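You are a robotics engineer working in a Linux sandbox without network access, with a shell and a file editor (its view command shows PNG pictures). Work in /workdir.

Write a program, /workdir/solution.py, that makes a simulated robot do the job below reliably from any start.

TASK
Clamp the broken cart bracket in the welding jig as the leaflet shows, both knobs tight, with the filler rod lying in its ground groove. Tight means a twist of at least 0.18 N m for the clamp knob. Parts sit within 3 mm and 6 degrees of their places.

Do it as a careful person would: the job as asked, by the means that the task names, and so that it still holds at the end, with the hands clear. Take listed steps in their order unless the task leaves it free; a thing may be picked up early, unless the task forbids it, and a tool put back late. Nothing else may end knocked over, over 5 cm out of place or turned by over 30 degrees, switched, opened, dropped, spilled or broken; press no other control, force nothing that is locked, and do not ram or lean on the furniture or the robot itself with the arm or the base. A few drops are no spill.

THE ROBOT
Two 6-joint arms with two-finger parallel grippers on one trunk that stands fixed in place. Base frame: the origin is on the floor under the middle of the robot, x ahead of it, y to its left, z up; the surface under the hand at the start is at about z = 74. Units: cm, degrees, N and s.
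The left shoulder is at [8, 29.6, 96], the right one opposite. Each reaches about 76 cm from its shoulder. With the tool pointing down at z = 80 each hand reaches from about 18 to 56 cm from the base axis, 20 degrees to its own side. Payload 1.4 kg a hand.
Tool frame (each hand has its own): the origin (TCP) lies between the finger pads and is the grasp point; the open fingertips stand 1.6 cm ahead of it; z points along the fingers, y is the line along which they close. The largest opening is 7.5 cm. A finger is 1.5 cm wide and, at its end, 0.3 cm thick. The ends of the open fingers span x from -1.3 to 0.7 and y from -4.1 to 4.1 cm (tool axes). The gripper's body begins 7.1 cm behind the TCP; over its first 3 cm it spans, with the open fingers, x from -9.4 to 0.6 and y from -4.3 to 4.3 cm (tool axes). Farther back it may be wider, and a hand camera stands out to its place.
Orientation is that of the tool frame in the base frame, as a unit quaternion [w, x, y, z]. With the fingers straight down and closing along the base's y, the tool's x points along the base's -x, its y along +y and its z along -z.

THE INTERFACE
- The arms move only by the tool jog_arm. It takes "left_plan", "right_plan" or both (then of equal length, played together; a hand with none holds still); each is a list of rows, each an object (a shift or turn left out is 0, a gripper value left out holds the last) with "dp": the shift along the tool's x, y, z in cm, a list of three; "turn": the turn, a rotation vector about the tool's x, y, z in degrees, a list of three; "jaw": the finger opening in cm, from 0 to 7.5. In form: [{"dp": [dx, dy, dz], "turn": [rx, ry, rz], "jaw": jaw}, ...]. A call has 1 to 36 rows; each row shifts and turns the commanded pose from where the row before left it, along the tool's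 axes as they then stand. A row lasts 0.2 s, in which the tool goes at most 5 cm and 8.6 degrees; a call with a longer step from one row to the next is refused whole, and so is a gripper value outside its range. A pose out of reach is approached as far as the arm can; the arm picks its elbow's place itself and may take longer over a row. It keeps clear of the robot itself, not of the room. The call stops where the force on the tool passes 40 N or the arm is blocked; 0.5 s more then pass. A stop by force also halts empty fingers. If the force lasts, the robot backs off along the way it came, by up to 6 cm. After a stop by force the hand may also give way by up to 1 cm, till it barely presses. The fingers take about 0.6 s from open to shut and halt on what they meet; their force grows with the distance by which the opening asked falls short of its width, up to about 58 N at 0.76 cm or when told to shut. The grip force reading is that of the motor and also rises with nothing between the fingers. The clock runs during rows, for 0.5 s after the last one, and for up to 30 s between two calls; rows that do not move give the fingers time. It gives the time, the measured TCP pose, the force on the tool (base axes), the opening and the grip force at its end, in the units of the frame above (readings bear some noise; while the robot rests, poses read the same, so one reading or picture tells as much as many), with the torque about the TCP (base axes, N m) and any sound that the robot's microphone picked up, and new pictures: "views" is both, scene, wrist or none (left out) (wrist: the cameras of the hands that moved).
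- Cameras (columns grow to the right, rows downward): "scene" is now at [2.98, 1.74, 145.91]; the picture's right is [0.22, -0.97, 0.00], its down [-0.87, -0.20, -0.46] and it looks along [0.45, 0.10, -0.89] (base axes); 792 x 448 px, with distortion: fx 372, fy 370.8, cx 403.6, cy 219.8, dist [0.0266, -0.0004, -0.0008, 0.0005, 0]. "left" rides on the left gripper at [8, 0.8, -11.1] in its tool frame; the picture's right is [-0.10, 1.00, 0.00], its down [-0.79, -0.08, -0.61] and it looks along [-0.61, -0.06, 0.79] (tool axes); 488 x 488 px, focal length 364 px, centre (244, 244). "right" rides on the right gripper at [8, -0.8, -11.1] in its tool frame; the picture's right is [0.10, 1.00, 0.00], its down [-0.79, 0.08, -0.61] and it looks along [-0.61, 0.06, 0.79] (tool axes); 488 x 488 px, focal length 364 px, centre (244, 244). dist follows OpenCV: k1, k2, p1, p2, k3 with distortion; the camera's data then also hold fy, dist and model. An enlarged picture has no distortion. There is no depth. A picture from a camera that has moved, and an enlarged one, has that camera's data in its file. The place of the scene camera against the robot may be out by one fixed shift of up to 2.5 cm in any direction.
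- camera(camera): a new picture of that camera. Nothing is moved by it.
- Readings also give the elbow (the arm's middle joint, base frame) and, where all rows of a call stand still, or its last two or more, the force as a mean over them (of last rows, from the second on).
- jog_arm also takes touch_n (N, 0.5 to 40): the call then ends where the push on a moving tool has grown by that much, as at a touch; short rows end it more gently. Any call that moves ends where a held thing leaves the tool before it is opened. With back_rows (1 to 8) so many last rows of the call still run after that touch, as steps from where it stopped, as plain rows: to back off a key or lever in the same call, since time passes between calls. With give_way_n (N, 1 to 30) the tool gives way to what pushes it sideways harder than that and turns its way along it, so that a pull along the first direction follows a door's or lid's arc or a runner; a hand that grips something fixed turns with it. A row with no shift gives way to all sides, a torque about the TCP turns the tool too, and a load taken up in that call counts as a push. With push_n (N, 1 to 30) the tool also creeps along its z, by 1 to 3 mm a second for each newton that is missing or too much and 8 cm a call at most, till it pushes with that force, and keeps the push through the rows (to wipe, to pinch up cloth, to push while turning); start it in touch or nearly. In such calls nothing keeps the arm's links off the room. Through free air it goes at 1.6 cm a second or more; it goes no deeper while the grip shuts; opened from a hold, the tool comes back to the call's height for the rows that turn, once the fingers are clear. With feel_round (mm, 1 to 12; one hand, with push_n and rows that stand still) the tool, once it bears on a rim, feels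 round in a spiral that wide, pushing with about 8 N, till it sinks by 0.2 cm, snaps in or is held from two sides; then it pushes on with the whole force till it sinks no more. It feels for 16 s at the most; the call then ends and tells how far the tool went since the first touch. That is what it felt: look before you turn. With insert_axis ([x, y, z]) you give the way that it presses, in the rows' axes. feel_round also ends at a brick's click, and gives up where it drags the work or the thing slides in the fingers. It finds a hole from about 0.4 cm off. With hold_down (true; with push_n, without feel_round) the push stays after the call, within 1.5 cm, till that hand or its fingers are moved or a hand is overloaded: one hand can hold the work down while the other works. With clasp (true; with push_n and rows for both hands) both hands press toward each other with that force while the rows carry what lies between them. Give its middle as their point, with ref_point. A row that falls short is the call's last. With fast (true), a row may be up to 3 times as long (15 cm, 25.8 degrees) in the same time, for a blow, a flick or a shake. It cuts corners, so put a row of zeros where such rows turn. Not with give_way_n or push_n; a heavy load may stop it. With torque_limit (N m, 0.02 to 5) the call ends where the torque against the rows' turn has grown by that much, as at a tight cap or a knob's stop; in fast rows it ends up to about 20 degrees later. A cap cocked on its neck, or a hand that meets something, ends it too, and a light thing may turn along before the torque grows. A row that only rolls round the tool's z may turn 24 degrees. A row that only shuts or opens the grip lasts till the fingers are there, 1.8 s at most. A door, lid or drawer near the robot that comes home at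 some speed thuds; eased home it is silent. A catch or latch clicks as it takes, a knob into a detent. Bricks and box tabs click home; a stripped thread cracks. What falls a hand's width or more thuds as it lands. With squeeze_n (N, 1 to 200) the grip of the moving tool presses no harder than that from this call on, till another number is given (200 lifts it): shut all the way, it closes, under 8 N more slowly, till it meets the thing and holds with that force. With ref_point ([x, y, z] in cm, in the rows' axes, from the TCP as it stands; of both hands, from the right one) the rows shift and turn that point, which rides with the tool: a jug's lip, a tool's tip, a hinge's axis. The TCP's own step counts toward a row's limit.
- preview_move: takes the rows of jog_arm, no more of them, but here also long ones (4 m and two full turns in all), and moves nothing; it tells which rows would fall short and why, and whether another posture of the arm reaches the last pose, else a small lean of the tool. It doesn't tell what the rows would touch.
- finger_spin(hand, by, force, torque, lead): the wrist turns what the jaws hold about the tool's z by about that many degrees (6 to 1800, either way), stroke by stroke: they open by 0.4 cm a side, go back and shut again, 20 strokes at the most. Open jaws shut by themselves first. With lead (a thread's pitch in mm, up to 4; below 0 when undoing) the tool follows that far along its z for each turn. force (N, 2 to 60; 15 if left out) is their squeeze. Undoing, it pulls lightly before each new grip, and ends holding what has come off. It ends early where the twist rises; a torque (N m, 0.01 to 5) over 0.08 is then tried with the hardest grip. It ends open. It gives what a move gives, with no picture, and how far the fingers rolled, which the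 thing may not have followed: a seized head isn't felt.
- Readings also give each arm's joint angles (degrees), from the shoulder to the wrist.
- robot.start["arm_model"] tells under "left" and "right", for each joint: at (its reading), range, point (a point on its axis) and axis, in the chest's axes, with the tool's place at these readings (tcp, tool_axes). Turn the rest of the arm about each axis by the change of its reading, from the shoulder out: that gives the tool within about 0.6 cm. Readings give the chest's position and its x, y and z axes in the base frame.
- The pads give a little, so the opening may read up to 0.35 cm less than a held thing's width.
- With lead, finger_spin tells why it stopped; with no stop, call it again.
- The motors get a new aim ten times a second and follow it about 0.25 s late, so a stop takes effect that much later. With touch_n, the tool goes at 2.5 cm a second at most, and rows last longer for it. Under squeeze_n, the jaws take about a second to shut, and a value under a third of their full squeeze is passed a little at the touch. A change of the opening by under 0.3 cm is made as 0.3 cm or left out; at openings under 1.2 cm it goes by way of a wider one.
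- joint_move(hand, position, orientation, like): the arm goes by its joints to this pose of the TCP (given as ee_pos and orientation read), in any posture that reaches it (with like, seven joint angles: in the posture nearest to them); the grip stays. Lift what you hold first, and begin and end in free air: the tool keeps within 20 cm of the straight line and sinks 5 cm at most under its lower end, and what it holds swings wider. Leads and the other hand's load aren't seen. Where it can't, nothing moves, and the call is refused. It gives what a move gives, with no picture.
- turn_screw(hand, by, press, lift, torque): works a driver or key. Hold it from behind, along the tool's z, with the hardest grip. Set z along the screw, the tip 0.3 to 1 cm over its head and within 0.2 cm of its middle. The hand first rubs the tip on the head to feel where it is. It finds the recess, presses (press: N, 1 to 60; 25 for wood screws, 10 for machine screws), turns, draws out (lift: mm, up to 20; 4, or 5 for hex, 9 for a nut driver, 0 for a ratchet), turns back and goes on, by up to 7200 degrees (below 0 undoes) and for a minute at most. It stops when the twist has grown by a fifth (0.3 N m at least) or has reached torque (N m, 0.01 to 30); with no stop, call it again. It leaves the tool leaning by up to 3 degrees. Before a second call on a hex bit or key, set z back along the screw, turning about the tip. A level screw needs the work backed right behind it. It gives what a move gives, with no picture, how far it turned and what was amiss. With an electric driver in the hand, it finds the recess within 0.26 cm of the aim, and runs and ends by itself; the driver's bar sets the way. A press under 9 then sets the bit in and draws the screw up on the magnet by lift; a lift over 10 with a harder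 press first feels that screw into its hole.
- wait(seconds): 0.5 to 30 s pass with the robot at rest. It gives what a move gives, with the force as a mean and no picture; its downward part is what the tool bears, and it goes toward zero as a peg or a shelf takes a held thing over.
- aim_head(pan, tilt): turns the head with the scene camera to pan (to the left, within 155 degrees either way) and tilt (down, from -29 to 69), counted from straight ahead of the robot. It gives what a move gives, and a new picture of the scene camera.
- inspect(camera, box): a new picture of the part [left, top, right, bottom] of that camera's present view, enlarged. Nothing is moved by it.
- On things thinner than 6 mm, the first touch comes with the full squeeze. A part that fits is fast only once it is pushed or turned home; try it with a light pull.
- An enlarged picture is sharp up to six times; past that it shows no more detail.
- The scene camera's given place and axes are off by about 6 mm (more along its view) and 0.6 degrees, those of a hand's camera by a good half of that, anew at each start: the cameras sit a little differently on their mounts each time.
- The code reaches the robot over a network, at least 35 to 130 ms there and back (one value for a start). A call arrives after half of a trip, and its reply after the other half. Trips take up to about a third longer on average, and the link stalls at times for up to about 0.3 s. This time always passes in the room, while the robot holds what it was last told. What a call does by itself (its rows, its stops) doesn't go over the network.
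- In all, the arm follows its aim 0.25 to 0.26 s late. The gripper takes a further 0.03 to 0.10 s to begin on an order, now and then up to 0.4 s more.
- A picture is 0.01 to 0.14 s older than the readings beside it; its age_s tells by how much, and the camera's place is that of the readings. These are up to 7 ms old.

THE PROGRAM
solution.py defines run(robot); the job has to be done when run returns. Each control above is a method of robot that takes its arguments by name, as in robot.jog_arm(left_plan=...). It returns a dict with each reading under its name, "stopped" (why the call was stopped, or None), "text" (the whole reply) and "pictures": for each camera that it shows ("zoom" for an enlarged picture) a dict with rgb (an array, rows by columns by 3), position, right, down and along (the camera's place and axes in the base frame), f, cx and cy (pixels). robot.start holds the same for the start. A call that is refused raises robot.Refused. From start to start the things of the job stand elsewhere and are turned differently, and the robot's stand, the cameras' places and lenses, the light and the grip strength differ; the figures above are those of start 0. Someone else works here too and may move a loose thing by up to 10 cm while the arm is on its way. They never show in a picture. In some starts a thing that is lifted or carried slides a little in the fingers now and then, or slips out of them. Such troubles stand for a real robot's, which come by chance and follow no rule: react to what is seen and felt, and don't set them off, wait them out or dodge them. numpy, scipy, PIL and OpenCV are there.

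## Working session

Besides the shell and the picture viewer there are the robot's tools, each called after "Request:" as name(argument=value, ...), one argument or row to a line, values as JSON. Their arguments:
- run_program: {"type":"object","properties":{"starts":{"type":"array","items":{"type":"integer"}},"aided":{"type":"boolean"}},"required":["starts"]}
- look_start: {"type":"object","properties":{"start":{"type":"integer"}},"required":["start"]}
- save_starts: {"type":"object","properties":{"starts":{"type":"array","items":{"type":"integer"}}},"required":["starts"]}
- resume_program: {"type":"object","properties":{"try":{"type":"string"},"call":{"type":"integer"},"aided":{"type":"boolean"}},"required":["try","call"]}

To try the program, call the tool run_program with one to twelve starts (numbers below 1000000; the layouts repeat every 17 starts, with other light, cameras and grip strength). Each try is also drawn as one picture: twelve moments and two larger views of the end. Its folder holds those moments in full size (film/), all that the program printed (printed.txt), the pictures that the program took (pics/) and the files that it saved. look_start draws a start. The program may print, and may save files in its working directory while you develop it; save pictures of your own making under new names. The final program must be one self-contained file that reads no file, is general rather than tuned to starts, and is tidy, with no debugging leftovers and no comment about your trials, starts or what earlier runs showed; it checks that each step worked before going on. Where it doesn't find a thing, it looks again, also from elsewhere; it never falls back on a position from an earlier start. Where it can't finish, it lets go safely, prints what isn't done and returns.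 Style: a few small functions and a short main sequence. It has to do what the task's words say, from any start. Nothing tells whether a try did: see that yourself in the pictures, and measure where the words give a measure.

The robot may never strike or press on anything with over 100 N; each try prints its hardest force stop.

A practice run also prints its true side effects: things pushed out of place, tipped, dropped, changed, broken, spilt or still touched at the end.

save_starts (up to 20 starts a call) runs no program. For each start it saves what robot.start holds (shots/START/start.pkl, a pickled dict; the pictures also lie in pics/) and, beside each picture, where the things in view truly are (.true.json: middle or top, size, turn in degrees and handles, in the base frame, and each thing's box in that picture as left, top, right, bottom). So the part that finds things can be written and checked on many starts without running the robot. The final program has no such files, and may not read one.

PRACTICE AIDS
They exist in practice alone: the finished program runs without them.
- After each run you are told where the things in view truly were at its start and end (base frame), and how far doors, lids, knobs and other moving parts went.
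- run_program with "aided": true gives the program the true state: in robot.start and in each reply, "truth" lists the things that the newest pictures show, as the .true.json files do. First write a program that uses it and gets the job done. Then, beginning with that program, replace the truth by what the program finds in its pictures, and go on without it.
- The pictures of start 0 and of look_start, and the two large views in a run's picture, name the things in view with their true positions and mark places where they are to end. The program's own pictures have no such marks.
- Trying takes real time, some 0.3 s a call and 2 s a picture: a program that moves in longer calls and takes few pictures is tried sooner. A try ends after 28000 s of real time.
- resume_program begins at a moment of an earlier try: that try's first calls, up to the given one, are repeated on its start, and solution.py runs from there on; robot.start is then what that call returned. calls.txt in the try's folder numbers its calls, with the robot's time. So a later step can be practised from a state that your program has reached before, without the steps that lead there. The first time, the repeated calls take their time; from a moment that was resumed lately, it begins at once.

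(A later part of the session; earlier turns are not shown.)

```bash
cd /workdir && cat src/g_* src/h_*
```

```text
# ---------------------------------------------------------------- the bench

class Thing:
    """A part or a holder. `pose` is where it was last, and `seen` whether it is known to be there now.

    `examined` is whether that comes from a close look, `sighting` its pose and the table's colours
    when it was last seen, `seat` the holder and the slot that it is in, `hold` its pose in the frame
    of the tool that has it, and `failed` the arms and grasps with which moving it has gone wrong.
    """

    def __init__(self, kind, seat=None):
        self.kind, self.shape, self.seat = kind, SHAPES[kind], seat
        self.pose, self.seen, self.examined, self.placed = None, False, False, False
        self.sighting, self.hold, self.failed = None, None, []

    def astray(self):
        """Whether it may have fallen or rolled, so that only a close look tells how it lies."""
        if self.pose is None or self.seat or self.placed:
            return False
        return self.kind in ("pin", "rod") or self.pose[2, 2] < 0.99 or self.pose[2, 3] > TABLE + 0.3


class Bench:
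    """The robot and what it knows of the jig, the parts and the table."""

    def __init__(self, robot):
        self.robot = robot
        self.arms = [Arm(robot, name) for name in SIDE]
        self.jig, self.head, self.head_error = None, None, np.eye(4)
        self.table, self.clutter, self.first_colours = None, None, None
        self.things = [Thing(kind) for kind in ("block", "heel", "strap", "strap", "round", "square", "knob", "knob")]
        for kind, (content, slots) in HOLDERS.items():
            holder = Thing(kind)
            self.things += [holder] + [Thing(content, (holder, slot)) for slot in slots]

    def other(self, arm):
        return self.arms[arm is self.arms[0]]

    def look(self, point, width):
        """A picture from the head of what lies within this width around a point."""
        picture = enlarge(self.robot, "scene", self.head, np.asarray(point, float), width)
        return View(picture, self.head_error @ camera_pose(picture))

    def overview(self):
        corners = self.head.pixels(np.array([[x, y, TABLE] for x in (16, 84) for y in (-56, 56)]))
        low, high = np.maximum(corners.min(0), 0), np.minimum(corners.max(0), self.head.size)
        views = []
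        for tile in itertools.product((0, 0.47), repeat=2):
            corner = low + tile * (high - low)
            box = [int(n) for n in (*corner, *(corner + 0.53 * (high - low)))]
            picture = self.robot.inspect(camera="scene", box=box)["pictures"]["zoom"]
            views.append(View(picture, self.head_error @ camera_pose(picture)))
        return Overview(views)

    def find_jig(self):
        """Find the jig, and put the head camera's pose right by it."""
        for pan, tilt in ((0, 58), (8, 54), (-8, 62)):
            self.head = View(self.robot.aim_head(pan=pan, tilt=tilt)["pictures"]["scene"])
            overview, shape = self.overview(), SHAPES["jig"]
            guesses = [T for spot in overview.spots(overview.masks["grey"], 8)
                       for _, T in search(shape, 360, self.head, spot, 6)[:2]]
            fits = [fit(shape, T, overview.views, spread([0.5, 0.5, 4], [1, 1, 1.5]), 0.8) for T in guesses]
            seen, score, _ = max(fits, key=lambda result: result[1], default=(None, 0, None))
            if score > 0.55:
                seen, _, _ = fit(shape, seen, [self.look(seen[:3, 3] + 2 * UP, 19)], spread(0.5, 1))
                self.jig = flat(*seen[:2, 3], TABLE, heading(seen))
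                self.head_error = self.jig @ inv(seen)
                self.head.camera = self.head_error @ self.head.camera
                return
        raise Trouble("the jig was not found")

    def survey(self):
        """Find the loose things, where they were or else anywhere on the table."""
        self.table = self.overview()
        if self.first_colours is None:
            self.first_colours = self.table.colours
        loose = [thing for thing in self.things if not thing.placed and not thing.seat]
        for thing in loose:
            self.record(thing, None)
            if thing.pose is not None and not thing.astray():
                T, score, _ = fit(self.filled(thing), thing.pose, self.table.views, ON_TABLE)
                self.record(thing, T if score > 0.55 else None)
        for thing in loose:
            if not thing.seen and not thing.astray():
                self.record(thing, self.table.find(thing.kind, self.filled(thing), self.taken()))
        self.clutter = self.table.clutter(self.taken())

    def record(self, thing, T):
        """Note that a thing, with what is in it, was seen at a pose, or not seen."""
        for each, slot in [(thing, np.eye(4))] + [(content, content.seat[1]) for content in self.contents(thing)]:
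            each.seen, each.examined = T is not None, False
            if each.seen:
                each.pose, each.sighting = T @ slot, (T @ slot, self.table.colours)

    def scene(self, without=None):
        """The shape of the jig and of all things that are seen."""
        return sum((t.shape.at(t.pose) for t in self.things if t.seen and t is not without), SHAPES["jig"].at(self.jig))

    def taken(self):
        return self.table.covered_by(self.scene())

    def contents(self, holder):
        return [thing for thing in self.things if thing.seat and thing.seat[0] is holder]

    def filled(self, holder):
        return sum((thing.shape.at(thing.seat[1]) for thing in self.contents(holder)), holder.shape)

    def heights(self, without=None):
        """How high everything but this thing stands in each cell."""
        return np.maximum(self.clutter, height_map(self.scene(without)))

    def fixture(self, without=None):
        """The jig with the parts that are in it, in its own frame."""
        return sum((t.shape.at(inv(self.jig) @ t.pose) for t in self.things if t.placed and t is not without),
                   SHAPES["jig"])


def calibrate_camera(arm):
    """Find where the hand's camera sits from the fingers in its pictures."""
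    covariance = spread(0.25, 0.35)
    for opening in (6.5, 4, 1.5):
        arm.grip(opening)
        view = arm.look()
        view.screen, view.size[1] = Shape(), 320
        seen, score, information = sweep(fingers(arm.opening), arm.pose, view, covariance, 0.8)
        DBG('mount', arm.name, opening, arm.opening, score, (inv(seen) @ view.camera)[:3, 3], view=view, shapes=[fingers(arm.opening).at(seen)])
        if score > 0.3:
            arm.mount = inv(seen) @ view.camera
            covariance = np.linalg.inv(np.linalg.inv(covariance) + information / 10)


def sight_jig(bench, arm, view, distance, turns=(0,)):
    seen, score, information = sweep(bench.fixture(), bench.jig, view, spread(3, 3), distance, turns)
    DBG('jig', arm.name, score, motion_between(bench.jig, seen), view=view, shapes=[bench.fixture().at(seen)])
    if score > 0.4:
        arm.learn(seen, bench.jig, information)
    return score > 0.4


def calibrate(bench, arm):
    """Learn the arm's errors by looking at the jig from several sides."""
    middle = bench.jig[:3, 3] + 3 * UP
    sight_jig(bench, arm, arm.look(middle, 55), 10, (-6, -3, 0, 3, 6))
    for k, (yaw, tilt, distance) in enumerate(((35, 20, 36), (5, 20, 28), (80, 20, 26), (30, 35, 25))):
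        if not arm.move(arm.viewpoint(middle, -yaw * arm.side, tilt, distance), spare=3, rest=8):
            arm.follow([], rest=15)
        if k == 0:
            calibrate_camera(arm)
            arm.grip(7.5)
        sight_jig(bench, arm, arm.look(), 4, (-3, 0, 3))
    arm.move(arm.home, rest=4)
# ---------------------------------------------------------------- planning

TALL = TABLE + 20
PINCH = np.array([-0.15, 0, 1.1])
# The hand comes to `start` in the thing's frame, where the thing spans that much, and holds it with `grasp`.
Move = collections.namedtuple("Move", "cost thing arm start span opening grasp width end final", defaults=[None] * 9)


def surface(shape, spacing):
    """Points all over the solids of a shape."""
    points = np.vstack([a + share * (corners - a) for corners, _ in shape.solids
                        for a in corners for share in np.linspace(0, 0.5, 7)])
    points = np.vstack([shape.corners(), points])
    return points[np.unique((points / spacing).round(), axis=0, return_index=True)[1]]


def widened(heights, distance):
    size = 2 * round(distance / CELL) + 1
    return cv2.dilate(heights, cv2.getStructuringElement(cv2.MORPH_ELLIPSE, (size, size)))


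def sample(heights, poses, points):
    """For each pose and each of its points: the point's height, and the height of what stands there."""
    places = poses[:, :3, :3] @ points.T + poses[:, :3, 3:]
    cells = [np.clip(((places[:, k] - CORNER[k]) / CELL + 0.5).astype(int), 0, heights.shape[k] - 1) for k in (0, 1)]
    return places[:, 2], heights[cells[0], cells[1]]


def room(heights, poses, points):
    return np.subtract(*sample(heights, poses, points)).min(1)


def shifted(poses, shifts):
    poses = poses.copy()
    poses[:, :3, 3] += shifts
    return poses


BODY = surface(PALM + CAMERA_BOX, 3)
TIPS = {s: surface(finger, 0.7) for s, finger in FINGERS.items()}


def finger_room(heights, tools, openings):
    return np.minimum(*(room(heights, shifted(tools, s * np.c_[openings] / 2 * tools[:, :3, 1]), tips)
                        for s, tips in TIPS.items()))


def centred(tools, shape):
    """Tool poses shifted to the middle of what lies between their fingers, and its width; inf if the palm hits."""
    x, y, z = ((shape.edges[::2, :3] - tools[:, None, :3, 3]) @ tools[:, :3, :3]).T
    between = (z < 1.7) & (x < 0.7) & (x > 0.728 * z - 2)
    low, high = np.where(between, y, 9).min(0), np.where(between, y, -9).max(0)
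    hit = ((z < -4.5) & (x < 1.2) | (z < -8.5)).any(0) | (high < low)
    return shifted(tools, np.c_[low + high] / 2 * tools[:, :3, 1]), np.where(hit, np.inf, high - low)


def pinching(point, yaw, tilt):
    """The tool pose that pinches a point over the ground, with the fingertips a little lower."""
    T = tool((0, 0, 0), yaw, tilt)
    height = max(point[2] - 0.75, 0.05) - apply(T, FINGERS[1].corners())[:, 2].min()
    return pose((*(point - apply(T, PINCH))[:2], height)) @ T


@functools.cache
def grasps_for(kind, fallen):
    """Tool poses in a part's frame, with their widths and prices, for each way in which it may lie."""
    rows = []
    for rest, (point, axis, price) in itertools.product(rests(kind, fallen), GRIPS[kind]):
        closing = rest[:3, :3] @ axis
        if abs(closing[2]) < 0.1:
            grasps = [inv(rest) @ pinching(apply(rest, np.array(point)), bearing(closing) + side, tilt)
                      for side in (-90, 90) for tilt in (*range(-40, 56, 5), 58)]
            grasps, widths = centred(np.array(grasps), SHAPES[kind])
            rows += [(grasp, width, price) for grasp, width in zip(grasps, widths) if width < widths.min() + 0.1]
    return [np.array(column) for column in zip(*rows)]


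class Planner:
    """Chooses the hand and the grasp for a thing, from what the arms reach and what stands in the way.

    A table of costs has a row for each arm and a column for each grasp.
    """

    def __init__(self, bench, thing):
        self.bench, self.thing, self.points = bench, thing, surface(thing.shape, 0.7)
        self.heights = {distance: widened(bench.heights(thing), distance) for distance in (0.25, 0.75, 1.5)}
        own = thing.seen and grown(cells_under(apply(thing.pose, self.points)), 2.5)
        free = (self.heights[0.25] < TABLE + 0.1) & (bench.table.bare | own)
        self.free = cv2.distanceTransform(free.astype(np.uint8), cv2.DIST_L2, 3) * CELL

    def costs(self, tools, widths, rises):
        """The table for these tool poses, which the hand comes down to from that much higher."""
        table = np.full((2, len(tools)), np.inf)
        rows = np.flatnonzero((tools[:, 2, 2] < -0.17) & (abs(tools[:, 2, 1]) < 0.45) & (widths < 6.5))
        rows = rows[finger_room(self.heights[0.25], tools[rows], widths[rows] + 0.5) > -0.05]
        rows = rows[room(self.heights[0.75], tools[rows], BODY) > 0.25]
        if len(rows):
            tools, above = tools[rows], shifted(tools, np.c_[rises] * UP)[rows]
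            spare = np.array([np.minimum(arm.spare(tools), arm.spare(above)) for arm in self.bench.arms])
            table[:, rows] = (np.where(spare > 0.3, 4 * np.exp(-abs(spare) / 1.5), np.inf)
                              + ((np.degrees(np.arcsin(-tools[:, 2, 0])) - 18) / 42) ** 2
                              + 0.7 * (finger_room(self.heights[0.75], tools, widths[rows] + 0.5) < -0.05)
                              + 1.0 * (room(self.heights[1.5], tools, BODY) < 1.5)
                              + 0.2 * np.maximum(20 - (tools[:, 0, :3] @ BODY.T).min(1) - tools[:, 0, 3], 0))
        return table

    def lying_costs(self, T, tools=None, widths=None):
        """The table for the thing lying at a pose: with its grasps, or with these tool poses."""
        tools, widths = (T @ self.grasps, self.widths) if tools is None else (tools, widths)
        return self.costs(tools, widths, apply(T, self.points)[:, 2].max() + 4 - tools[:, 2, 3])

    def goal_costs(self, goal, rise):
        turns = (0, -STROKE / 2, -STROKE) if self.thing.kind == "knob" else (0,)
        tables = [self.costs(goal @ flat(yaw=turn) @ self.grasps, self.widths, rise) for turn in turns]
        steep = abs((goal @ self.grasps)[:, 2, 0]) > 0.83
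        return np.where(steep, np.inf, np.max(tables, axis=0))

    def spots(self, fallen):
        """Poses on free parts of the table in which the thing could be put down."""
        good = (self.free > 3) & (abs(CELLS - (40, 0)) < (17, 36)).all(-1)
        places = CELLS[good][np.argsort(-self.free[good])]
        places = places[np.unique(places // 10, axis=0, return_index=True)[1]]
        yaws = range(0, 360 if fallen else PERIOD.get(self.thing.kind, 360), 30)
        spots = np.reshape([flat(*place, TABLE, yaw) @ rest for rest in rests(self.thing.kind, fallen)
                            for place in places for yaw in yaws], (-1, 4, 4))
        return spots[sample(self.free, spots, self.points)[1].min(1) > 1.5]

    def onward(self, spots, goal_table):
        """For each spot, the table for putting the thing down there and for all the moves that follow."""
        tables = np.array([self.lying_costs(spot) for spot in spots])
        tables += 3 * (spots[:, 2, 2, None, None] < 0.9)
        ends = goal_table
        for _ in range(3):
            onward = tables + 2 + (tables + self.prices + ends).min((1, 2), keepdims=True)
            ends = np.minimum(goal_table, onward.min(0))
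        return onward

    def starts(self, twist):
        """The tool poses, spans and table for taking the thing with fingers that twist it round as they close."""
        T = self.thing.pose
        tools = T @ self.grasps
        twisted = flat(yaw=twist) @ tools
        tools, spans = centred(shifted(twisted, ((tools - twisted) @ np.r_[PINCH, 1])[:, :3]), self.thing.shape.at(T))
        table = self.lying_costs(T, tools, spans + 0.5 * bool(twist)) + self.prices + abs(twist) / 10
        if twist:
            table[:, room(self.heights[0.25], tools @ np.linalg.inv(self.grasps), self.points) < -0.3] = np.inf
        return tools, spans, table

    def cheapest(self, twists, ends, tables, final):
        """The best move to one of these ends that the arm confirms it can reach."""
        tools, spans, starts = map(np.array, zip(*map(self.starts, twists)))
        for _ in range(40):
            totals = starts.min(0) + tables.min(0)
            side, k = np.unravel_index(totals.argmin(), totals.shape)
            arm, t, n = self.bench.arms[side], starts[:, side, k].argmin(), tables[:, side, k].argmin()
            if totals[side, k] == np.inf:
                break
            elif not confirmed(arm, tools[t, k]):
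                starts[t, side, k] = np.inf
            elif not confirmed(arm, ends[n] @ self.grasps[k]):
                tables[n, side, k] = np.inf
            else:
                openings = spans[t, k] + np.array([0.7, 1.2, 1.8])
                roomy = finger_room(self.heights[0.25], tools[t, [k] * 3], openings) > -0.05
                return Move(totals[side, k], self.thing, arm, inv(self.thing.pose) @ tools[t, k], spans[t, k],
                            openings[max(roomy.sum() - 1, 0)], self.grasps[k], self.widths[k], ends[n], final)
        return Move(np.inf)

    def push(self, turn, remaining):
        """The best move that pushes the thing one way with shut fingers, to where they can take it."""
        T, middle = self.thing.pose, self.thing.shape.middle()
        way, points = flat(yaw=heading(T) + turn)[:3, 0], apply(T, self.points)
        path = np.array([pose(length * way) @ T for length in range(1, 6)])
        if (room(-widened(-self.heights[0.25], 0.5), path, self.points).min() > -0.3
                and sample(self.free, path, middle[None])[1][-1] > 0.7):
            tools = np.array([raised(pinching(np.r_[apply(T, middle)[:2], 1.05], bearing(way) + yaw, tilt), TABLE)
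                              for yaw in range(0, 360, 90) for tilt in (0, 15, 30)])
            tips = np.array([apply(each, np.vstack(list(TIPS.values()))) for each in tools])
            front = np.where(tips[..., 2] < points[:, 2].max() + 0.3, tips @ way, -np.inf).max(1)
            tools = shifted(tools, np.outer((points @ way).min() - 0.5 - front, way))
            table = np.maximum(*(self.costs(shifted(tools, length * way), np.zeros(len(tools)), 5) for length in (0, 5.5)))
            table += 3 + bool(turn % 90) + (self.lying_costs(path[-1]) + self.prices + remaining).min()
            for side, k in zip(*np.unravel_index(table.argsort(None)[:4], table.shape)):
                if table[side, k] < np.inf and confirmed(self.bench.arms[side], tools[k]):
                    return Move(table[side, k], self.thing, self.bench.arms[side], inv(T) @ tools[k], end=path[-1])
        return Move(np.inf)

    def plan(self, goals, rise):
        """The next move toward one of the goals: straight there, to a spot for a new grasp, or a push."""
        fallen = self.thing.pose[2, 2] < 0.9
        self.grasps, self.widths, prices = grasps_for(self.thing.kind, fallen)
        self.prices = np.array([prices, prices], float)
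        for arm, grasp in self.thing.failed:
            self.prices[self.bench.arms.index(arm)] += abs(self.grasps - grasp).max((1, 2)) < 0.3
        tables = np.array([np.where(prices < DEAR, self.goal_costs(goal, rise), np.inf) for goal in goals])
        moves = [self.cheapest([0], goals, tables, True)]
        spots = self.spots(fallen)
        if moves[0].cost > 4.5 and len(spots):
            onward = self.onward(spots, np.min(tables, axis=0))
            moves.append(self.cheapest([0, -15, 15, -30, 30, -45, 45], spots, onward, False))
            if min(move.cost for move in moves) == np.inf and self.thing.pose[2, 3] < TABLE + 3 and not self.thing.seat:
                moves += [self.push(turn, np.min([*tables, *onward], axis=0)) for turn in range(0, 360, 30)]
        return min(moves, key=lambda move: move.cost)


def confirmed(arm, T):
    """Whether the arm's own check lets it come down to a tool pose, with a little to spare toward the trunk."""
    return arm.reaches([pose((-0.8 * (T[0, 3] < 38), 0, z)) @ arm.reading_for(T) for z in (4, -0.3)])


def goal_poses(bench, kind, goal):
    """The poses of a part that fill its place, from where the fingers let go of it."""
    yaws = range(0, 36, 12) if kind == "knob" else range(0, 360, 360 if kind == "pin" else PERIOD.get(kind, 360))
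    return [bench.jig @ pose(RELEASE.get(kind, 0)) @ goal @ flat(yaw=yaw) for yaw in yaws]


def route(bench, arm, target):
    """The poses of a way up, across and down to a tool pose, around what is too tall to pass over; or None."""
    def between(T, near, far):
        out = (T[:3, 3] - arm.base) * (1, 1, 0)
        return pose(unit(out) * np.clip(norm(out), near, far) - out) @ T

    load = [apply(arm.load.hold, surface(arm.load.shape, 1))] if arm.load else []
    points = np.vstack([BODY, *(tips + 3.75 * s * Y for s, tips in TIPS.items()), *load])
    heights, walls, routes = widened(bench.heights(arm.load), 2.5), widened(bench.clutter, 8), []
    for limits in ((), (30, 54), (34, 47), (36, 40)):
        ends = [arm.pose, *(between(T, *limits) for T in (arm.pose, target) if limits), target]
        path = np.array([T for A, B in zip(ends, ends[1:]) for T in [A, *path_between(A, B, 0.5)]])
        own, under = sample(heights, path, points)
        cruise = (path[:, 2, 3] + np.where(under < TALL, under + 3 - own, -20).max(1)).max()
        beside_elbow = sample(walls, np.eye(4)[None], posture(arm.side, path)[0][:, 2])[1][0]
        grazes = (((under >= TALL) & (under > own)).any(1) | (beside_elbow >= TALL)).sum()
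        routes.append((grazes, [raised(T, max(0, cruise - T[2, 3])) for T in ends] + [target]))
    routes.sort(key=lambda pair: pair[0])
    for grazes, ends in routes:
        DBG('   travel', arm.name, tool_numbers(target), 'hits', grazes, len(ends), 'cruise', ends[-2][2, 3])
        if grazes < routes[0][0] + 5 and arm.reaches(arm.way(ends)):
            return ends


def travel(bench, arm, target, **options):
    ends = route(bench, arm, target)
    if not (ends and arm.move(*ends, **options)):
        raise Trouble(f"the {arm.name} arm did not get to where it should")
```

```bash
cd /workdir && cat src/i_* src/j_*
```

```text
# ---------------------------------------------------------------- picking up and putting in

def locate(bench, arm, thing, expected, distance):
    """Where a thing shows from the hand, found by way of its holder if it is in one."""
    slot, shape = (thing.seat[1], bench.filled(thing.seat[0])) if thing.seat else (np.eye(4), thing.shape)
    view, turns = arm.look(), (-8, 0, 8) if distance > 1 else (0,)
    others = Shape() if thing.seat else bench.scene(thing).at(expected @ inv(thing.pose))
    covariance = spread([0.7, 0.7, 3], [distance / 2, distance / 2, 0.3])
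    seen, score, _ = sweep(shape, expected @ inv(slot), view, covariance, distance, turns, others)
    DBG('   locate', thing.kind, score, motion_between(expected, seen @ slot), view=view, shapes=[shape.at(seen)])
    if score < 0.3:
        raise Trouble(f"the {thing.kind} is not where it was")
    if thing.seat:
        seen, _, _ = fit(thing.shape, seen @ slot, [view], spread(1, 0.05), 0.2, thing.seat[0].shape.at(seen))
    return seen


def approach(bench, arm, thing, grasp, opening):
    """Bring the hand to a pose in a thing's frame, by sight. Gives the thing's pose."""
    seen = thing.pose
    above = apply(seen, thing.shape.corners())[:, 2].max() - apply(seen @ grasp, FINGERS[1].corners())[:, 2].min()
    travel(bench, arm, raised(seen @ grasp, above + 3), jaw=opening, rest=8)
    for distance, height in ((2.5, above + 0.7), (0.5, 0)):
        seen = locate(bench, arm, thing, seen, distance)
        arm.nudge(raised(seen @ grasp, height))
    if norm(motion_between(arm.pose, seen @ grasp)[3:]) > 0.15:
        arm.nudge(seen @ grasp)
    return seen


def pick(bench, move):
    arm, thing = move.arm, move.thing
    seen = approach(bench, arm, thing, move.start, move.opening)
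    off = motion_between(np.eye(4), inv(arm.pose) @ seen @ move.start)
    thing.hold = moved(np.eye(4), off * (0, 1, 0, 1, 0, 1)) @ inv(move.grasp)
    arm.grip(0)
    thing.seat = None
    DBG('   gripped', arm.opening, move.width, move.span, off, arm.force)
    if not max(move.width - 0.55, 0.2) < arm.opening < max(move.span, move.width) + 0.35:
        arm.grip(move.opening)
        raise Trouble(f"the fingers missed the {thing.kind}")
    arm.load = thing
    arm.nudge(raised(arm.pose, 3))


def push(bench, move):
    approach(bench, move.arm, move.thing, move.start, 0)
    move.arm.nudge(pose(1.2 * (move.end - move.thing.pose)[:3, 3]) @ move.arm.pose, pace=0.15)
    bench.record(move.thing, move.end)


def slide(bench, move, goal):
    """Take the rod by an end, and draw it along its groove."""
    arm = move.arm
    approach(bench, arm, move.thing, move.start, move.opening)
    arm.grip(0)
    target = pose((goal - move.thing.pose)[:3, 3] * (1, 1, 0)) @ arm.pose
    for _ in range(2):
        arm.nudge(target, pace=0.1)
        DBG('   slide', arm.opening, motion_between(target, arm.pose), arm.force)
    arm.grip(move.opening)
    bench.record(move.thing, goal)


def on_jig(bench, view, distance):
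    """Put a picture's camera pose right by the jig in it. Gives whether the jig was seen."""
    seen, score, _ = sweep(bench.fixture(), bench.jig, view, spread(1.5, 1), distance)
    if score > 0.35:
        view.camera, view.slack = bench.jig @ inv(seen) @ view.camera, 0.05
    else: DBG('      NOT on jig', score, view=view, shapes=[bench.fixture().at(seen)])
    return score > 0.35


def sight_hand(bench, arm, distance=0.5):
    """The true pose of a hand over the jig, and the picture that shows it."""
    view = arm.look()
    if arm.load:
        view.screen += arm.load.shape.at(arm.pose @ arm.load.hold)
    if not (on_jig(bench, view, distance) or on_jig(bench, view, 3)):
        raise Trouble("the hand does not see the jig")
    hand = view.camera @ inv(arm.mount)
    view.screen = (fingers(arm.opening) + PALM).at(hand)
    return hand, view


def measure(bench, arm):
    """Look at a held part over the jig from both hands, to learn its hold. Gives its true pose."""
    SNAP('measure', bench, arm)
    thing = arm.load
    hand, own = sight_hand(bench, arm, 1.5)
    expected, fixture = hand @ thing.hold, bench.fixture().at(bench.jig)
    far = bench.other(arm).look(expected[:3, 3] / 2 + bench.jig[:3, 3] / 2, 20)
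    far.screen = own.screen + CAMERA_BOX.at(hand) + thing.shape.at(expected)
    views = [own, far] if on_jig(bench, far, 2.5) else [own]
    far.screen = own.screen + CAMERA_BOX.at(hand)
    seen, score = fuse(thing.shape, expected, views, spread(2.5, 0.35), 0.9, fixture)
    DBG('   measure', score, 'slid', motion_between(thing.hold, inv(hand) @ seen), 'hand', motion_between(arm.pose, hand), views=views, shapes=[fixture, thing.shape.at(seen)])
    if score < 0.4:
        raise Trouble(f"the {thing.kind} is not seen in the hand")
    thing.hold = inv(hand) @ seen
    return seen


def held_pose(bench, arm):
    return sight_hand(bench, arm)[0] @ arm.load.hold


def line_up(bench, arm, target):
    """Bring a held part to a pose over the jig. Gives its true pose."""
    thing, seen = arm.load, measure(bench, arm)
    lever = 0.5 * norm(thing.shape.corners()[:, :2]).max()
    for k in range(8):
        miss = motion_between(seen, target)
        miss[2] *= PERIOD.get(thing.kind, 360) > 90
        off = norm(miss[3:5]) + lever * np.radians(abs(miss[2]))
        DBG('      miss', miss, off)
        if off < 0.05 + 0.01 * k and abs(miss[5]) < 0.25 and norm(miss[:2]) < 0.8:
            break
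        gain = 1 if norm(miss[3:]) > 0.5 else np.r_[0.7, 0.7, 0.8, 0.8, 0.8, 0.4]
        arm.nudge(arm.pose @ thing.hold @ inv(seen) @ moved(seen, gain * miss) @ inv(thing.hold))
        seen = held_pose(bench, arm)
    return seen


def sink(arm, depth):
    """Lower the aim slowly. Gives by how much the hand stayed behind."""
    start = arm.pose
    if not arm.nudge(raised(start, -depth), start, pace=0.1):
        return np.inf
    DBG('      sink', depth, motion_between(start, arm.pose), arm.force, arm.moment)
    return depth - start[2, 3] + arm.pose[2, 3]


def lower(arm, depth):
    """Sink in small steps, by that much or till the held part bears on something; then ease off."""
    steps, lag = max(int(np.ceil(depth / 0.6)), 1), 0
    for _ in range(steps):
        lag += sink(arm, depth / steps)
        if lag > 0.55:
            break
    if 0.4 < lag < np.inf:
        sink(arm, 0.2 - lag)


def corner_first(bench, arm, over):
    """Dip a corner of the block into the pocket, slide it against the walls and level it there."""
    def tipped(inset, height, share=1):
        corner = bench.jig @ pose(apply(inv(bench.jig) @ over, arm.load.shape.corners()).min(0))
        return corner @ pose((inset, inset, height), rot([9 * share, -5 * share, 0])) @ inv(corner) @ over

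    seen = line_up(bench, arm, tipped(0.3, 0.3))
    dipped, cornered, sunk = (arm.pose @ arm.load.hold @ inv(seen) @ T @ inv(arm.load.hold)
                                  for T in (tipped(0.3, -0.35), tipped(-0.45, -0.35), tipped(-0.4, -0.8, 0)))
    for target, origin in ((dipped, None), (dipped, None), (cornered, dipped), (sunk, cornered)):
        arm.nudge(target, origin, pace=0.1)
        DBG('      corner', motion_between(target, arm.pose), arm.force)


def enter(bench, arm, goal, entry):
    """Start a held part into its place, which it meets this far over the goal. Gives how far is left."""
    kind = arm.load.kind
    hover = pose((-9 * (kind == "rod"), 0, entry + 2.5)) @ goal    # the dark rod shows only before the bright plate
    travel(bench, arm, hover @ inv(arm.load.hold), rest=8)
    if kind == "block":
        corner_first(bench, arm, raised(goal, entry))
    else:
        seen = line_up(bench, arm, raised(goal, entry + 0.4))
        sink(arm, seen[2, 3] - goal[2, 3] - max(entry - 0.7, -0.25))
    seen = held_pose(bench, arm)
    DBG('      at', motion_between(raised(goal, entry), seen))
    return seen[2, 3] - goal[2, 3]


def place(bench, arm, goal, entry):
    """Put a held part into its place, and let go once it is seen to be well in."""
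    for _ in range(3):
        depth = enter(bench, arm, goal, entry)
        if depth < max(entry - 0.25, 0.3):
            lower(arm, depth + 0.1)
            seen = held_pose(bench, arm)
            DBG('      down', motion_between(goal, seen))
            if seen[2, 3] - goal[2, 3] < max(entry / 2, 0.65):
                return arm.grip(arm.opening + 0.9)
    raise Trouble(f"the {arm.load.kind} does not go in")


def put_down(bench, arm, spot):
    """Set a held thing on the table."""
    thing = arm.load
    travel(bench, arm, raised(spot, 2) @ inv(thing.hold), rest=6)
    view = arm.look()
    seen, score = fuse(thing.shape, arm.pose @ thing.hold, [view], spread(2.5, 0.35), 0.9)
    DBG('   put down', score, motion_between(thing.hold, inv(arm.pose) @ seen), view=view, shapes=[thing.shape.at(seen)])
    if score > 0.45:
        thing.hold = inv(arm.pose) @ seen
    spot = levelled(thing.kind, arm.pose @ thing.hold)
    spot = raised(spot, TABLE - apply(spot, thing.shape.corners())[:, 2].min())
    arm.nudge(raised(spot, 0.6) @ inv(thing.hold))
    lower(arm, (arm.pose @ thing.hold)[2, 3] - spot[2, 3] + 0.4)
    arm.grip(arm.opening + 1.5)
    bench.record(thing, spot)
# ---------------------------------------------------------------- the knobs

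TIGHT = 0.33    # N m as read: twice what is asked, since the joints' friction shows in the reading


def swing(arm, seat, grasp, start, end, **options):
    """Turn the hand about the axis of a knob, following its thread."""
    angles = np.linspace(start, end, int(abs(end - start) / 7) + 2)[1:]
    aims = [arm.reading_for(seat @ flat(z=PITCH * angle / 360, yaw=angle) @ grasp) for angle in angles]
    done = arm.follow([arm.aim, *path_between(arm.aim, aims[0], 1.4), *aims[1:]], **options)
    DBG('      swing', round(start), round(end), done, arm.force, arm.moment, arm.opening)
    return done


def start_thread(bench, arm, goal, entry):
    """Set a held knob on its stud and turn it, till it holds against a light pull."""
    for _ in range(3):
        enter(bench, arm, goal, entry)
        hold = arm.load.hold
        seat = flat(*(arm.truly(arm.aim) @ hold)[:3, 3], heading(arm.pose @ hold))
        swing(arm, seat, inv(hold), 0, -STROKE)
        if sink(arm, -1.1) < -0.68:
            sink(arm, 0.9)
            arm.grip(5)
            return swing(arm, seat, inv(hold), -STROKE, 0)
    raise Trouble("the knob does not take its thread")


def sight_knob(bench, arm, knob):
    """Measure how far a knob is screwed on. Gives its pose as the arm has to take it."""
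    hand, view = sight_hand(bench, arm)
    seen, score, _ = fit(knob.shape, knob.pose, [view], spread([0.3, 0.3, 8], [0.02, 0.02, 0.2]), 0.3)
    DBG('   knob', score, motion_between(knob.pose, seen), seen[2, 3] - TABLE, view=view, shapes=[knob.shape.at(seen)])
    if score > 0.3:
        knob.pose = raised(knob.pose, seen[2, 3] - knob.pose[2, 3])
    return arm.pose @ inv(hand) @ knob.pose


def turn_knob(arm, seat, grasp):
    """One stroke, in small steps from where the twist rises. Yields the twist after each of those."""
    if not swing(arm, seat, grasp, 0, -STROKE - 1, jaw=0, torque_limit=0.25):
        for angle in np.arange(heading(inv(seat) @ arm.pose @ inv(grasp)), 4 - STROKE, -6):
            swing(arm, seat, grasp, angle, angle - 6, rest=3)
            yield arm.moment[2]


def tighten(bench, arm, knob, grasp):
    """Screw a knob down until two readings have shown it tight."""
    tight = 0
    for stroke in range(50):
        if stroke % 5 == 0:
            seat = sight_knob(bench, arm, knob)
            arm.nudge(seat @ grasp)
            arm.aim = arm.reading_for(seat @ grasp)
        for twist in turn_knob(arm, seat, grasp):
            tight += twist > TIGHT
            if tight == 2:
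                knob.pose = knob.pose @ flat(yaw=heading(inv(seat) @ arm.pose @ inv(grasp)))
                return arm.grip(5)
        swing(arm, seat, grasp, -STROKE, 0, jaw=5)
        seat, knob.pose = (raised(T, -PITCH * STROKE / 360) for T in (seat, knob.pose))
    raise Trouble("the knob does not get tight")
```

```bash
cd /workdir && cat src/k_* src/l_*; cat dbg.py build.py final.py dev.py x9.py ed.py
```

```text
# ---------------------------------------------------------------- what has fallen or is missing

def close_views(bench, thing, place):
    """Pictures of a place: from the head, and from two sides from the nearer hand."""
    side = int(place[1] < 0)
    arm, planner, views = bench.arms[side], Planner(bench, thing), [bench.look(place, 20)]
    for turns in ((35, 15, 0), (-35, -15)):
        tools = np.array([arm.viewpoint(place, bearing(place - arm.base) + turn, tilt, 27)
                          for turn in turns for tilt in (15, -5, 30, -25, 45)])
        tools = tools[room(widened(bench.clutter, 4), tools, BODY) > 0]
        for T in tools[planner.costs(tools, np.zeros(len(tools)), 1)[side] < 5]:
            if confirmed(arm, T) and route(bench, arm, T):
                travel(bench, arm, T, jaw=7.5, rest=8)
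                views.append(arm.look())
                break
    travel(bench, arm, arm.home)
    for view in views * int(norm(place - bench.jig[:3, 3]) < 16):
        on_jig(bench, view, 1.5)
    return views


def guesses(thing, shape, view, place, reach):
    """Poses that explain a picture, for each way in which the thing may lie and for several heights."""
    eye = view.camera[:3, 3]
    for rest in rests(thing.kind):
        found = [T for _, T in search(shape.at(rest), 360, view, place[:2], reach)]
        for T in found[:1] + [T for T in found if abs(T - found[0]).max() > 0.7][:1]:
            sight = eye - T[:3, 3]
            yield from (pose(sight * height / sight[2]) @ T @ rest for height in (0, 1.5, 3, 4.5))


def examine(bench, thing, place, clues):
    """The merit and the pose of the best match for a thing that lies in any way near a place."""
    shape, scene, views = bench.filled(thing), bench.scene(thing), close_views(bench, thing, place)
    SNAP('examine', bench, thing, place, [(view.camera, view.screen) for view in views], big=True)
    heights, points = height_map(scene), surface(shape, 0.7)
    twins = [t.pose[:3, 3] for t in bench.things if t.seen and t.kind == thing.kind and t is not thing]

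    def gaps(T):
        return np.subtract(*sample(heights, T[None], points))[0]

    def possible(T, slack):
        return (gaps(T).min() < slack and apply(T, points)[:, 2].min() > TABLE - slack
                and all(norm(T[:3, 3] - twin) > 1 for twin in twins))

    def merit(T, score):
        cells = bench.table.covered_by(shape.at(T))
        return score + 0.2 if clues[cells].sum() > cells.sum() / 4 else score - (gaps(T) < -0.3).mean()

    starts = [T for view, reach in zip(views, (3, 6)) for T in guesses(thing, shape, view, place, reach)]
    starts += [thing.pose] * (thing.pose is not None)
    fits = [fuse(shape, T, views, spread([8, 8, 4], 1), 1.5, scene) for T in starts if possible(T, 1.2)]
    best, T = max(((merit(T, score), T) for T, score in fits if possible(T, 0.7)), key=lambda pair: pair[0], default=(0, None))
    if best:
        DBG('   examined', thing.kind, place, best, T[:3, 3], T[2, :3], gaps(T).min(), len(fits), views=views, shapes=[shape.at(T)])
        if norm(motion_between(T, levelled(thing.kind, T))[:3]) < 5:
            T = levelled(thing.kind, T)
        T = raised(T, max(-gaps(T).min() * (gaps(T).min() > -0.2), TABLE - apply(T, points)[:, 2].min()))
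    return best, T


def clues_to(bench, thing):
    """The cells in which a thing may show: what is unexplained or, once it has been seen, its place and what is new."""
    table = bench.table
    clues = ~table.bare & ~grown(table.covered_by(bench.scene(thing)), 0.4)
    if thing.sighting:
        T, colours = thing.sighting
        clues = clues & table.changed(bench.first_colours) | table.changed(colours) | table.covered_by(thing.shape.at(T))
    hands = sum(((fingers(0) + fingers(7.5) + PALM).at(arm.home) for arm in bench.arms), Shape())
    return clues & cells_under(CELLS[table.bare]) & ~grown(table.covered_by(hands), 5)


def hunt(bench, thing):
    """Look closely at the clues to a thing, then where it was last, then at the jig."""
    last = (bench.jig if thing.pose is None else thing.pose @ pose(thing.shape.middle()))[:2, 3]
    clues = clues_to(bench, thing)
    spots = bench.table.spots(clues & ~bench.table.bare, 2, 0 if thing.sighting else 0.35)
    visited, best = [], (0.64, None)
    for place in sorted(spots, key=lambda spot: norm(spot - last))[:6] + [last, bench.jig[:2, 3]]:
        if best[0] < 0.78 and all(norm(place - other) > 3 for other in visited):
            visited.append(place)
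            best = max(best, examine(bench, thing, np.r_[place, TABLE + 1], clues), key=lambda pair: pair[0])
    bench.record(thing, best[1])
    thing.examined, bench.clutter = True, bench.table.clutter(bench.taken())
# ---------------------------------------------------------------- the job

def withdraw(bench, arm):
    arm.nudge(raised(arm.pose, 4))
    travel(bench, arm, arm.home, rest=4)


def in_place(thing, T, goal):
    period, limit = PERIOD.get(thing.kind, 360), 0.22 if thing.kind == "rod" else 0.3
    askew = abs((heading(T) - heading(goal) + period / 2) % period - period / 2) if period > 90 else 0
    return norm(T[:3, 3] - goal[:3, 3]) < limit and T[2, 2] > np.cos(np.radians(5)) and askew < 5


def seated(bench, thing):
    """Whether a part shows in its place, to the head and to the hands."""
    SNAP('seated', bench, thing)
    middle, fixture = bench.jig[:3, 3] + 2 * UP, bench.fixture(thing).at(bench.jig)
    views = [eye.look(middle, 20) for eye in (bench, *bench.arms)]
    views = [view for view in views if on_jig(bench, view, 2.5)]
    seen, score, _ = fit(thing.shape, thing.pose, views, spread(2, 0.3), 0.5, fixture)
    DBG('SEATED', thing.kind, score, motion_between(thing.pose, seen), views=views, shapes=[fixture, thing.shape.at(seen)])
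    return score > 0.5 and in_place(thing, seen, thing.pose)


def candidates(bench, kind):
    """The loose parts of a kind that are seen. One that has gone astray comes first."""
    bench.survey()
    things = [thing for thing in bench.things if thing.kind == kind and not thing.placed]
    for thing in things:
        if thing.astray():
            hunt(bench, thing)
            if thing.seen:
                return [thing]
    for thing in things:
        if not any(thing.seen for thing in things) and not thing.astray():
            hunt(bench, thing.seat[0] if thing.seat else thing)
    if not any(thing.seen for thing in things):
        raise Trouble(f"no {kind} is to be seen")
    return [thing for thing in things if thing.seen]


def next_move(bench, things, goals, rise):
    """The best move with one of these things. One at the edge of reach is looked at closely first."""
    move = min((Planner(bench, thing).plan(goals, rise) for thing in things), key=lambda move: move.cost)
    thing = move.thing or things[0]
    if move.cost > 10 and not thing.examined and not thing.seat:
        hunt(bench, thing)
        move = Planner(bench, thing).plan(goals, rise) if thing.seen else Move(np.inf)
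    if move.cost == np.inf:
        raise Trouble(f"the {thing.kind} is out of reach")
    return move


def carry(bench, move, goal, entry):
    """Pick a part up, and set it down for a new grasp or put it in. Gives whether it is in its place."""
    arm, thing = move.arm, move.thing
    thing.failed.append((arm, move.grasp))
    pick(bench, move)
    if not move.final:
        put_down(bench, arm, move.end)
    elif thing.kind == "knob":
        start_thread(bench, arm, move.end, entry)
        thing.pose = move.end
        return True
    else:
        place(bench, arm, move.end, entry)
        thing.pose = goal
    thing.failed.pop()
    withdraw(bench, arm)
    return move.final and seated(bench, thing)


def advance(bench, kind, goal, entry):
    """Make the best next move for a step of the leaflet. Gives the move once the part is in its place."""
    things, goals = candidates(bench, kind), goal_poses(bench, kind, goal)
    SNAP('plan', bench, kind, goal, entry, big=True)
    goal, entry = bench.jig @ goal, TABLE + entry - goals[0][2, 3]
    if kind != "knob" and in_place(things[0], things[0].pose, goal):
        return Move(0, things[0])
    move = next_move(bench, things, goals, entry + 1.5)
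    if move.grasp is None:
        DBG('STEP push', move.arm.name, move.cost, tool_numbers(move.thing.pose @ move.start), move.end[:3, 3] - move.thing.pose[:3, 3])
        push(bench, move)
    elif kind == "rod" and (abs(apply(inv(goal), move.thing.pose[:3, 3])) < (1.2, 0.2, 0.2)).all():
        DBG('STEP slide', move.arm.name, move.cost, tool_numbers(move.thing.pose @ move.start), goal[:3, 3] - move.thing.pose[:3, 3], move.opening)
        slide(bench, move, goal)
    else:
        DBG('STEP', kind, move.arm.name, move.cost, tool_numbers(move.thing.pose @ move.start), tool_numbers(move.end @ move.grasp), 'twist', norm(motion_between(move.start, move.grasp)[:3]), move.grasp[:3, 3], move.opening)
        return move if carry(bench, move, goal, entry) else None
    withdraw(bench, move.arm)
    return None


def set_aside(bench, arm):
    """Put what a hand holds on the nearest free spot, or else on what is under it."""
    planner, grasp = Planner(bench, arm.load), inv(arm.load.hold)
    spots = planner.spots(True)
    costs = planner.costs(spots @ grasp, np.full(len(spots), arm.opening), 3)[bench.arms.index(arm)]
    costs += 5 * (spots[:, 2, 2] < 0.9) + norm(spots[:, :3, 3] - arm.pose[:3, 3]) / 20
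    for k in np.argsort(costs)[:20]:
        if costs[k] < np.inf and confirmed(arm, spots[k] @ grasp):
            return put_down(bench, arm, spots[k])
    lower(arm, arm.pose[2, 3] - TABLE)
    arm.load.pose = arm.pose @ arm.load.hold
    arm.grip(arm.opening + 1.5)


def clear_hands(bench):
    """Set down what a hand still holds, and bring both hands out of the way."""
    for arm, _ in itertools.product(bench.arms, range(3)):
        try:
            if arm.load:
                set_aside(bench, arm)
            if norm(motion_between(arm.pose, arm.home)[3:]) > 5:
                arm.grip(arm.opening + 1)
                withdraw(bench, arm)
        except (Trouble, bench.robot.Refused) as trouble:
            DBG('TROUBLE in clearing', trouble)
            continue


def bring_in(bench, kind, goal, entry):
    """Get a part into its place, with fresh tries where something goes wrong. Gives the last move."""
    troubles = []
    for _ in range(14):
        try:
            move = advance(bench, kind, goal, entry)
            if move:
                return move
        except (Trouble, bench.robot.Refused) as trouble:
            DBG('TROUBLE', trouble)
            troubles.append(str(trouble))
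            if len(troubles) > 5 or troubles.count(troubles[-1]) > 3:
                raise
            clear_hands(bench)
    raise Trouble(f"the {kind} does not get into its place")


def carry_out(bench, kind, goal, entry):
    move = bring_in(bench, kind, goal, entry)
    if kind == "knob":
        tighten(bench, move.arm, move.thing, move.grasp)
        withdraw(bench, move.arm)
    move.thing.placed, move.thing.pose = True, flat(*(bench.jig @ goal)[:3, 3], heading(move.thing.pose))


@logged
def run(robot):
    bench, steps = Bench(robot), list(STEPS)
    try:
        for arm in bench.arms:
            arm.move(arm.home, rest=4)
        bench.find_jig()
        for arm in bench.arms:
            calibrate(bench, arm)
        while steps:
            carry_out(bench, *steps[0])
            steps.pop(0)
        print("Done.")
    except (Trouble, robot.Refused) as trouble:
        clear_hands(bench)
        print(f"Not done ({trouble}):", ", ".join(kind for kind, _, _ in steps))
import pickle, time, os, traceback
np.set_printoptions(precision=2, suppress=True, linewidth=200)
_N = [0]; _OUT = []; _ROBOT = [None]; _T0 = time.time()
def _draw(view, shapes, scale=1.5):
    im=cv2.resize(np.clip(view.image[:,:,::-1]*1.3,0,255).astype(np.uint8),None,fx=scale,fy=scale,interpolation=cv2.INTER_CUBIC)
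    for i,s in enumerate(shapes):
        uv=view.pixels(view.visible(s,sum([x for x in shapes if x is not s],Shape()))[:,:3])
        for p in (uv+0.5)*scale-0.5: cv2.circle(im,tuple((p*16).round().astype(int).tolist()),8,[(0,255,0),(0,255,255),(255,0,255),(255,255,0)][i%4],-1,cv2.LINE_AA,4)
    return im
def DBG(*a, view=None, views=(), shapes=()):
    r=_ROBOT[0]
    line=f'[{len(r.log)-1} {time.time()-_T0:.0f}s] '+' '.join(f'{x:.2f}' if isinstance(x,(float,np.floating)) else str(x) for x in a)
    for v in ([view] if view is not None else views):
        _N[0]+=1; cv2.imwrite(f'd{_N[0]:03d}.jpg',_draw(v,shapes),[1,88]); line+=f' d{_N[0]:03d}'
    _OUT.append(line)
class Log:
    def __init__(s,robot):
        s.r=robot; s.Refused=robot.Refused; s.start=robot.start; s.log=[('start',{},s.strip(robot.start))]; s.spent={}; s.truth={}
    def strip(s,r):
        return {k:({c:{a:b for a,b in p.items() if a!='rgb'} for c,p in v.items()} if k=='pictures' else v) for k,v in r.items()}
    def __getattr__(s,n):
        f=getattr(s.r,n)
        def g(**k):
            t=time.time(); r=f(**k); s.log.append((n,k,s.strip(r))); e=s.spent.setdefault(n,[0,0]); e[0]+=1; e[1]+=time.time()-t
            if r.get('stopped'): DBG('   stop',n,r['stopped'])
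            return r
        return g
def logged(f):
    def run(robot):
        robot=_ROBOT[0]=Log(robot)
        try: f(robot)
        except Exception: DBG(traceback.format_exc()); print(traceback.format_exc()[-600:])
        finally:
            DBG('spent',{k:(v[0],round(v[1])) for k,v in robot.spent.items()})
            pickle.dump(robot.log,open('log.pkl','wb')); open('dbg.txt','w').write('\n'.join(_OUT)+'\n')
    return run
class _P(pickle.Pickler):
    def persistent_id(s,o):
        if isinstance(o,Log): return 'robot'
        if isinstance(o,type) and globals().get(o.__name__) is o and o.__module__==_P.__module__: return 'class:'+o.__name__
        if isinstance(o,Shape):
            for k,v in SHAPES.items():
                if v is o: return 'shape:'+k
        if isinstance(o,np.ndarray) and o.size>100000 and not (s.big and o.shape[:2]==CELLS.shape[:2]): return 'big'
        if isinstance(o,list) and o and isinstance(o[0],np.ndarray) and o[0].size>100000: return 'big'
def SNAP(tag,*objects,big=False):
    n=len(_ROBOT[0].log)
    with open(f'snap_{n:04d}_{tag}.pkl','wb') as f:
        p=_P(f); p.big=big; p.dump(objects)
import glob,sys
parts=[open(f).read().strip('\n') for f in sorted(glob.glob('src/[a-y]_*.py'))]
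extra=[open(f).read() for f in sys.argv[1:]]
open('solution.py','w').write('\n\n\n'.join(parts[:1]+[open('dbg.py').read()]+parts[1:]+extra).rstrip('\n')+'\n')
import glob,re,sys
parts=[open(f).read().strip('\n') for f in sorted(glob.glob('src/[a-y]_*.py'))]
text='\n\n\n'.join(parts)+'\n'
lines=[l for l in text.split('\n') if not re.match(r'\s*(DBG\(|else: DBG\(|SNAP\(|@logged)',l)]
text='\n'.join(lines)
text=text.replace('''as trouble:
            continue''',''':
            continue''').replace('Refused) :','Refused):')
assert 'DBG' not in text and 'SNAP' not in text
open(sys.argv[1] if len(sys.argv)>1 else 'solution.py','w').write(text)
compile(text,'solution.py','exec')
print(len(lines),'lines; longest',max(map(len,lines)))
import pickle,glob,cv2,os,json,time,numpy as np
from mont import mont
np.set_printoptions(precision=2,suppress=True,linewidth=170)
def DBG(*a,**k): pass
def logged(f): return f
for _f in sorted(glob.glob('/workdir/src/[a-y]_*.py')): exec(compile(open(_f).read(),_f,'exec'))
def load(run,rgb=True):
    L=pickle.load(open(f'runs/{run}/log.pkl','rb'))
    files={}
    for f in sorted(glob.glob(f'runs/{run}/pics/*.png'),key=lambda f:int(os.path.basename(f).split('_')[0])):
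        files.setdefault(f.split('_')[-1][:-4],[]).append(f)
    for e in L:
        if not isinstance(e[2],dict): continue
        for c,p in e[2].get('pictures',{}).items():
            p['file']=files[c].pop(0)
            if rgb: p['rgb']=cv2.imread(p['file'])[:,:,::-1].copy()
    return L
def picfile(f): return {**json.load(open(f+'.json')),'rgb':cv2.imread(f+'.png')[:,:,::-1]}
NAME={'backing block':'block','heel bar':'heel','locating pin':'pin','round bracket half':'round','square bracket half':'square','clamp strap':'strap','filler rod':'rod','clamp knob':'knob','pin block':'pin block','rod rest':'rod rest'}
def true_pose(t):
    k=NAME[t['name']]; T=flat(*t['centre'][:2],t['foot_top_z'][0],t['yaw']+90+{'square':180,'knob':-18}.get(k,0))
    return k,T@pose({'round':[0,3.14,0],'square':[0,3.06,0],'strap':[0.36,0,0]}.get(k,[0,0,0]))
def draw(view,shapes,scale=2,others=None,crop=None):
    im=cv2.resize(np.clip(view.image[:,:,::-1]*1.3,0,255).astype(np.uint8),None,fx=scale,fy=scale,interpolation=cv2.INTER_CUBIC)
    for i,s in enumerate(shapes):
        o=sum([x for x in shapes if x is not s],others or Shape())
        uv=view.pixels(view.visible(s,o)[:,:3])
        for p in (uv+0.5)*scale-0.5: cv2.circle(im,tuple((p*16).round().astype(int).tolist()),8,[(0,255,0),(0,255,255),(255,0,255),(255,255,0)][i%4],-1,cv2.LINE_AA,4)
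    if crop is not None:
        c=(view.pixels(np.array(crop[0]))*scale).astype(int); r=int(crop[1]*view.scale(crop[0])*scale)
        im=cv2.getRectSubPix(im,(2*r,2*r),tuple(map(float,c)))
    return im
def plot(series,out='v/a.png',w=1300,h=170):
    ims=[]
    for ys in series:
        im=np.full((h,w,3),255,np.uint8); lo=min(np.min(y) for y in ys); hi=max(np.max(y) for y in ys)+1e-9
        for y,c in zip(ys,[(255,0,0),(0,0,255),(0,150,0),(0,0,0)]):
            p=np.c_[np.linspace(50,w-5,len(y)),h-8-(np.array(y)-lo)/(hi-lo)*(h-16)].astype(np.int32)
            cv2.polylines(im,[p],False,c,1,cv2.LINE_AA)
            for q in p: cv2.circle(im,tuple(q.tolist()),2,c,-1)
        cv2.putText(im,f'{hi:.2f}',(0,14),0,.45,0); cv2.putText(im,f'{lo:.2f}',(0,h-4),0,.45,0); im[-1]=0; ims.append(im)
    cv2.imwrite(out,np.vstack(ims))
def SNAP(*a,**k): pass
class Replay:
    Refused=RuntimeError
    def __init__(s,L,n): s.L=L; s.n=n; s.start=L[0][2]
    def __getattr__(s,name):
        def g(**k):
            if name=='preview_move': return {'text':''}
            while s.L[s.n][0]=='preview_move': s.n+=1
            e=s.L[s.n]; s.n+=1; assert e[0]==name,(e[0],name)
            for p in e[2].get('pictures',{}).values(): p['rgb']=cv2.imread(p['file'])[:,:,::-1].copy()
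            return e[2]
        return g
_LOGS={}
def snap(path):
    run=path.split('/')[1]
    if run not in _LOGS: _LOGS[run]=load(run,False)
    robot=Replay(_LOGS[run],int(os.path.basename(path).split('_')[1]))
    class U(pickle.Unpickler):
        def persistent_load(s,i): return robot if i=='robot' else globals()[i[6:]] if i.startswith('class:') else SHAPES[i[6:]] if i.startswith('shape:') else None
        def find_class(s,m,n): return globals()[n] if n in ('Bench','Arm','Thing','View','Shape','Overview') else super().find_class(m,n)
    out=U(open(path,'rb')).load()
    for a in out[0].arms: a.lens['rgb']=np.zeros((488,488,3),np.uint8)
    return out
_carry_out = carry_out
def carry_out(bench, kind, goal, entry):
    rng = np.random.default_rng(int(abs(bench.jig[:2, 3]).sum() * 1e5))
    RELEASE['rod'] = (rng.choice([-1, 1]) * rng.uniform(0.3, 0.8), 0, 0.42)
    _carry_out(bench, kind, goal, entry)
def sub(f,a,b,n=1):
    f='/workdir/'+(f if '.' in f else __import__('glob').glob('src/'+f+'_*.py')[0])
    s=open(f).read(); assert a in s,(f,a); open(f,'w').write(s.replace(a,b) if n==0 else s.replace(a,b,n))
def fn(f,name,new):
    """replace a top-level def / method by name"""
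    import re
    f='/workdir/'+__import__('glob').glob('src/'+f+'_*.py')[0]
    s=open(f).read(); m=re.search(r'^( *)def '+name+r'\(',s,re.M); assert m,(f,name)
    ind=m.group(1); e=re.search(r'\n\n+(?= {0,%d}\S)'%len(ind),s[m.start():])
    end=m.start()+e.start() if e else len(s.rstrip('\n'))
    if new.strip(): open(f,'w').write(s[:m.start()]+new.strip('\n')+s[end:])
    else: open(f,'w').write(s[:m.start()]+s[end:].lstrip('\n'))
```

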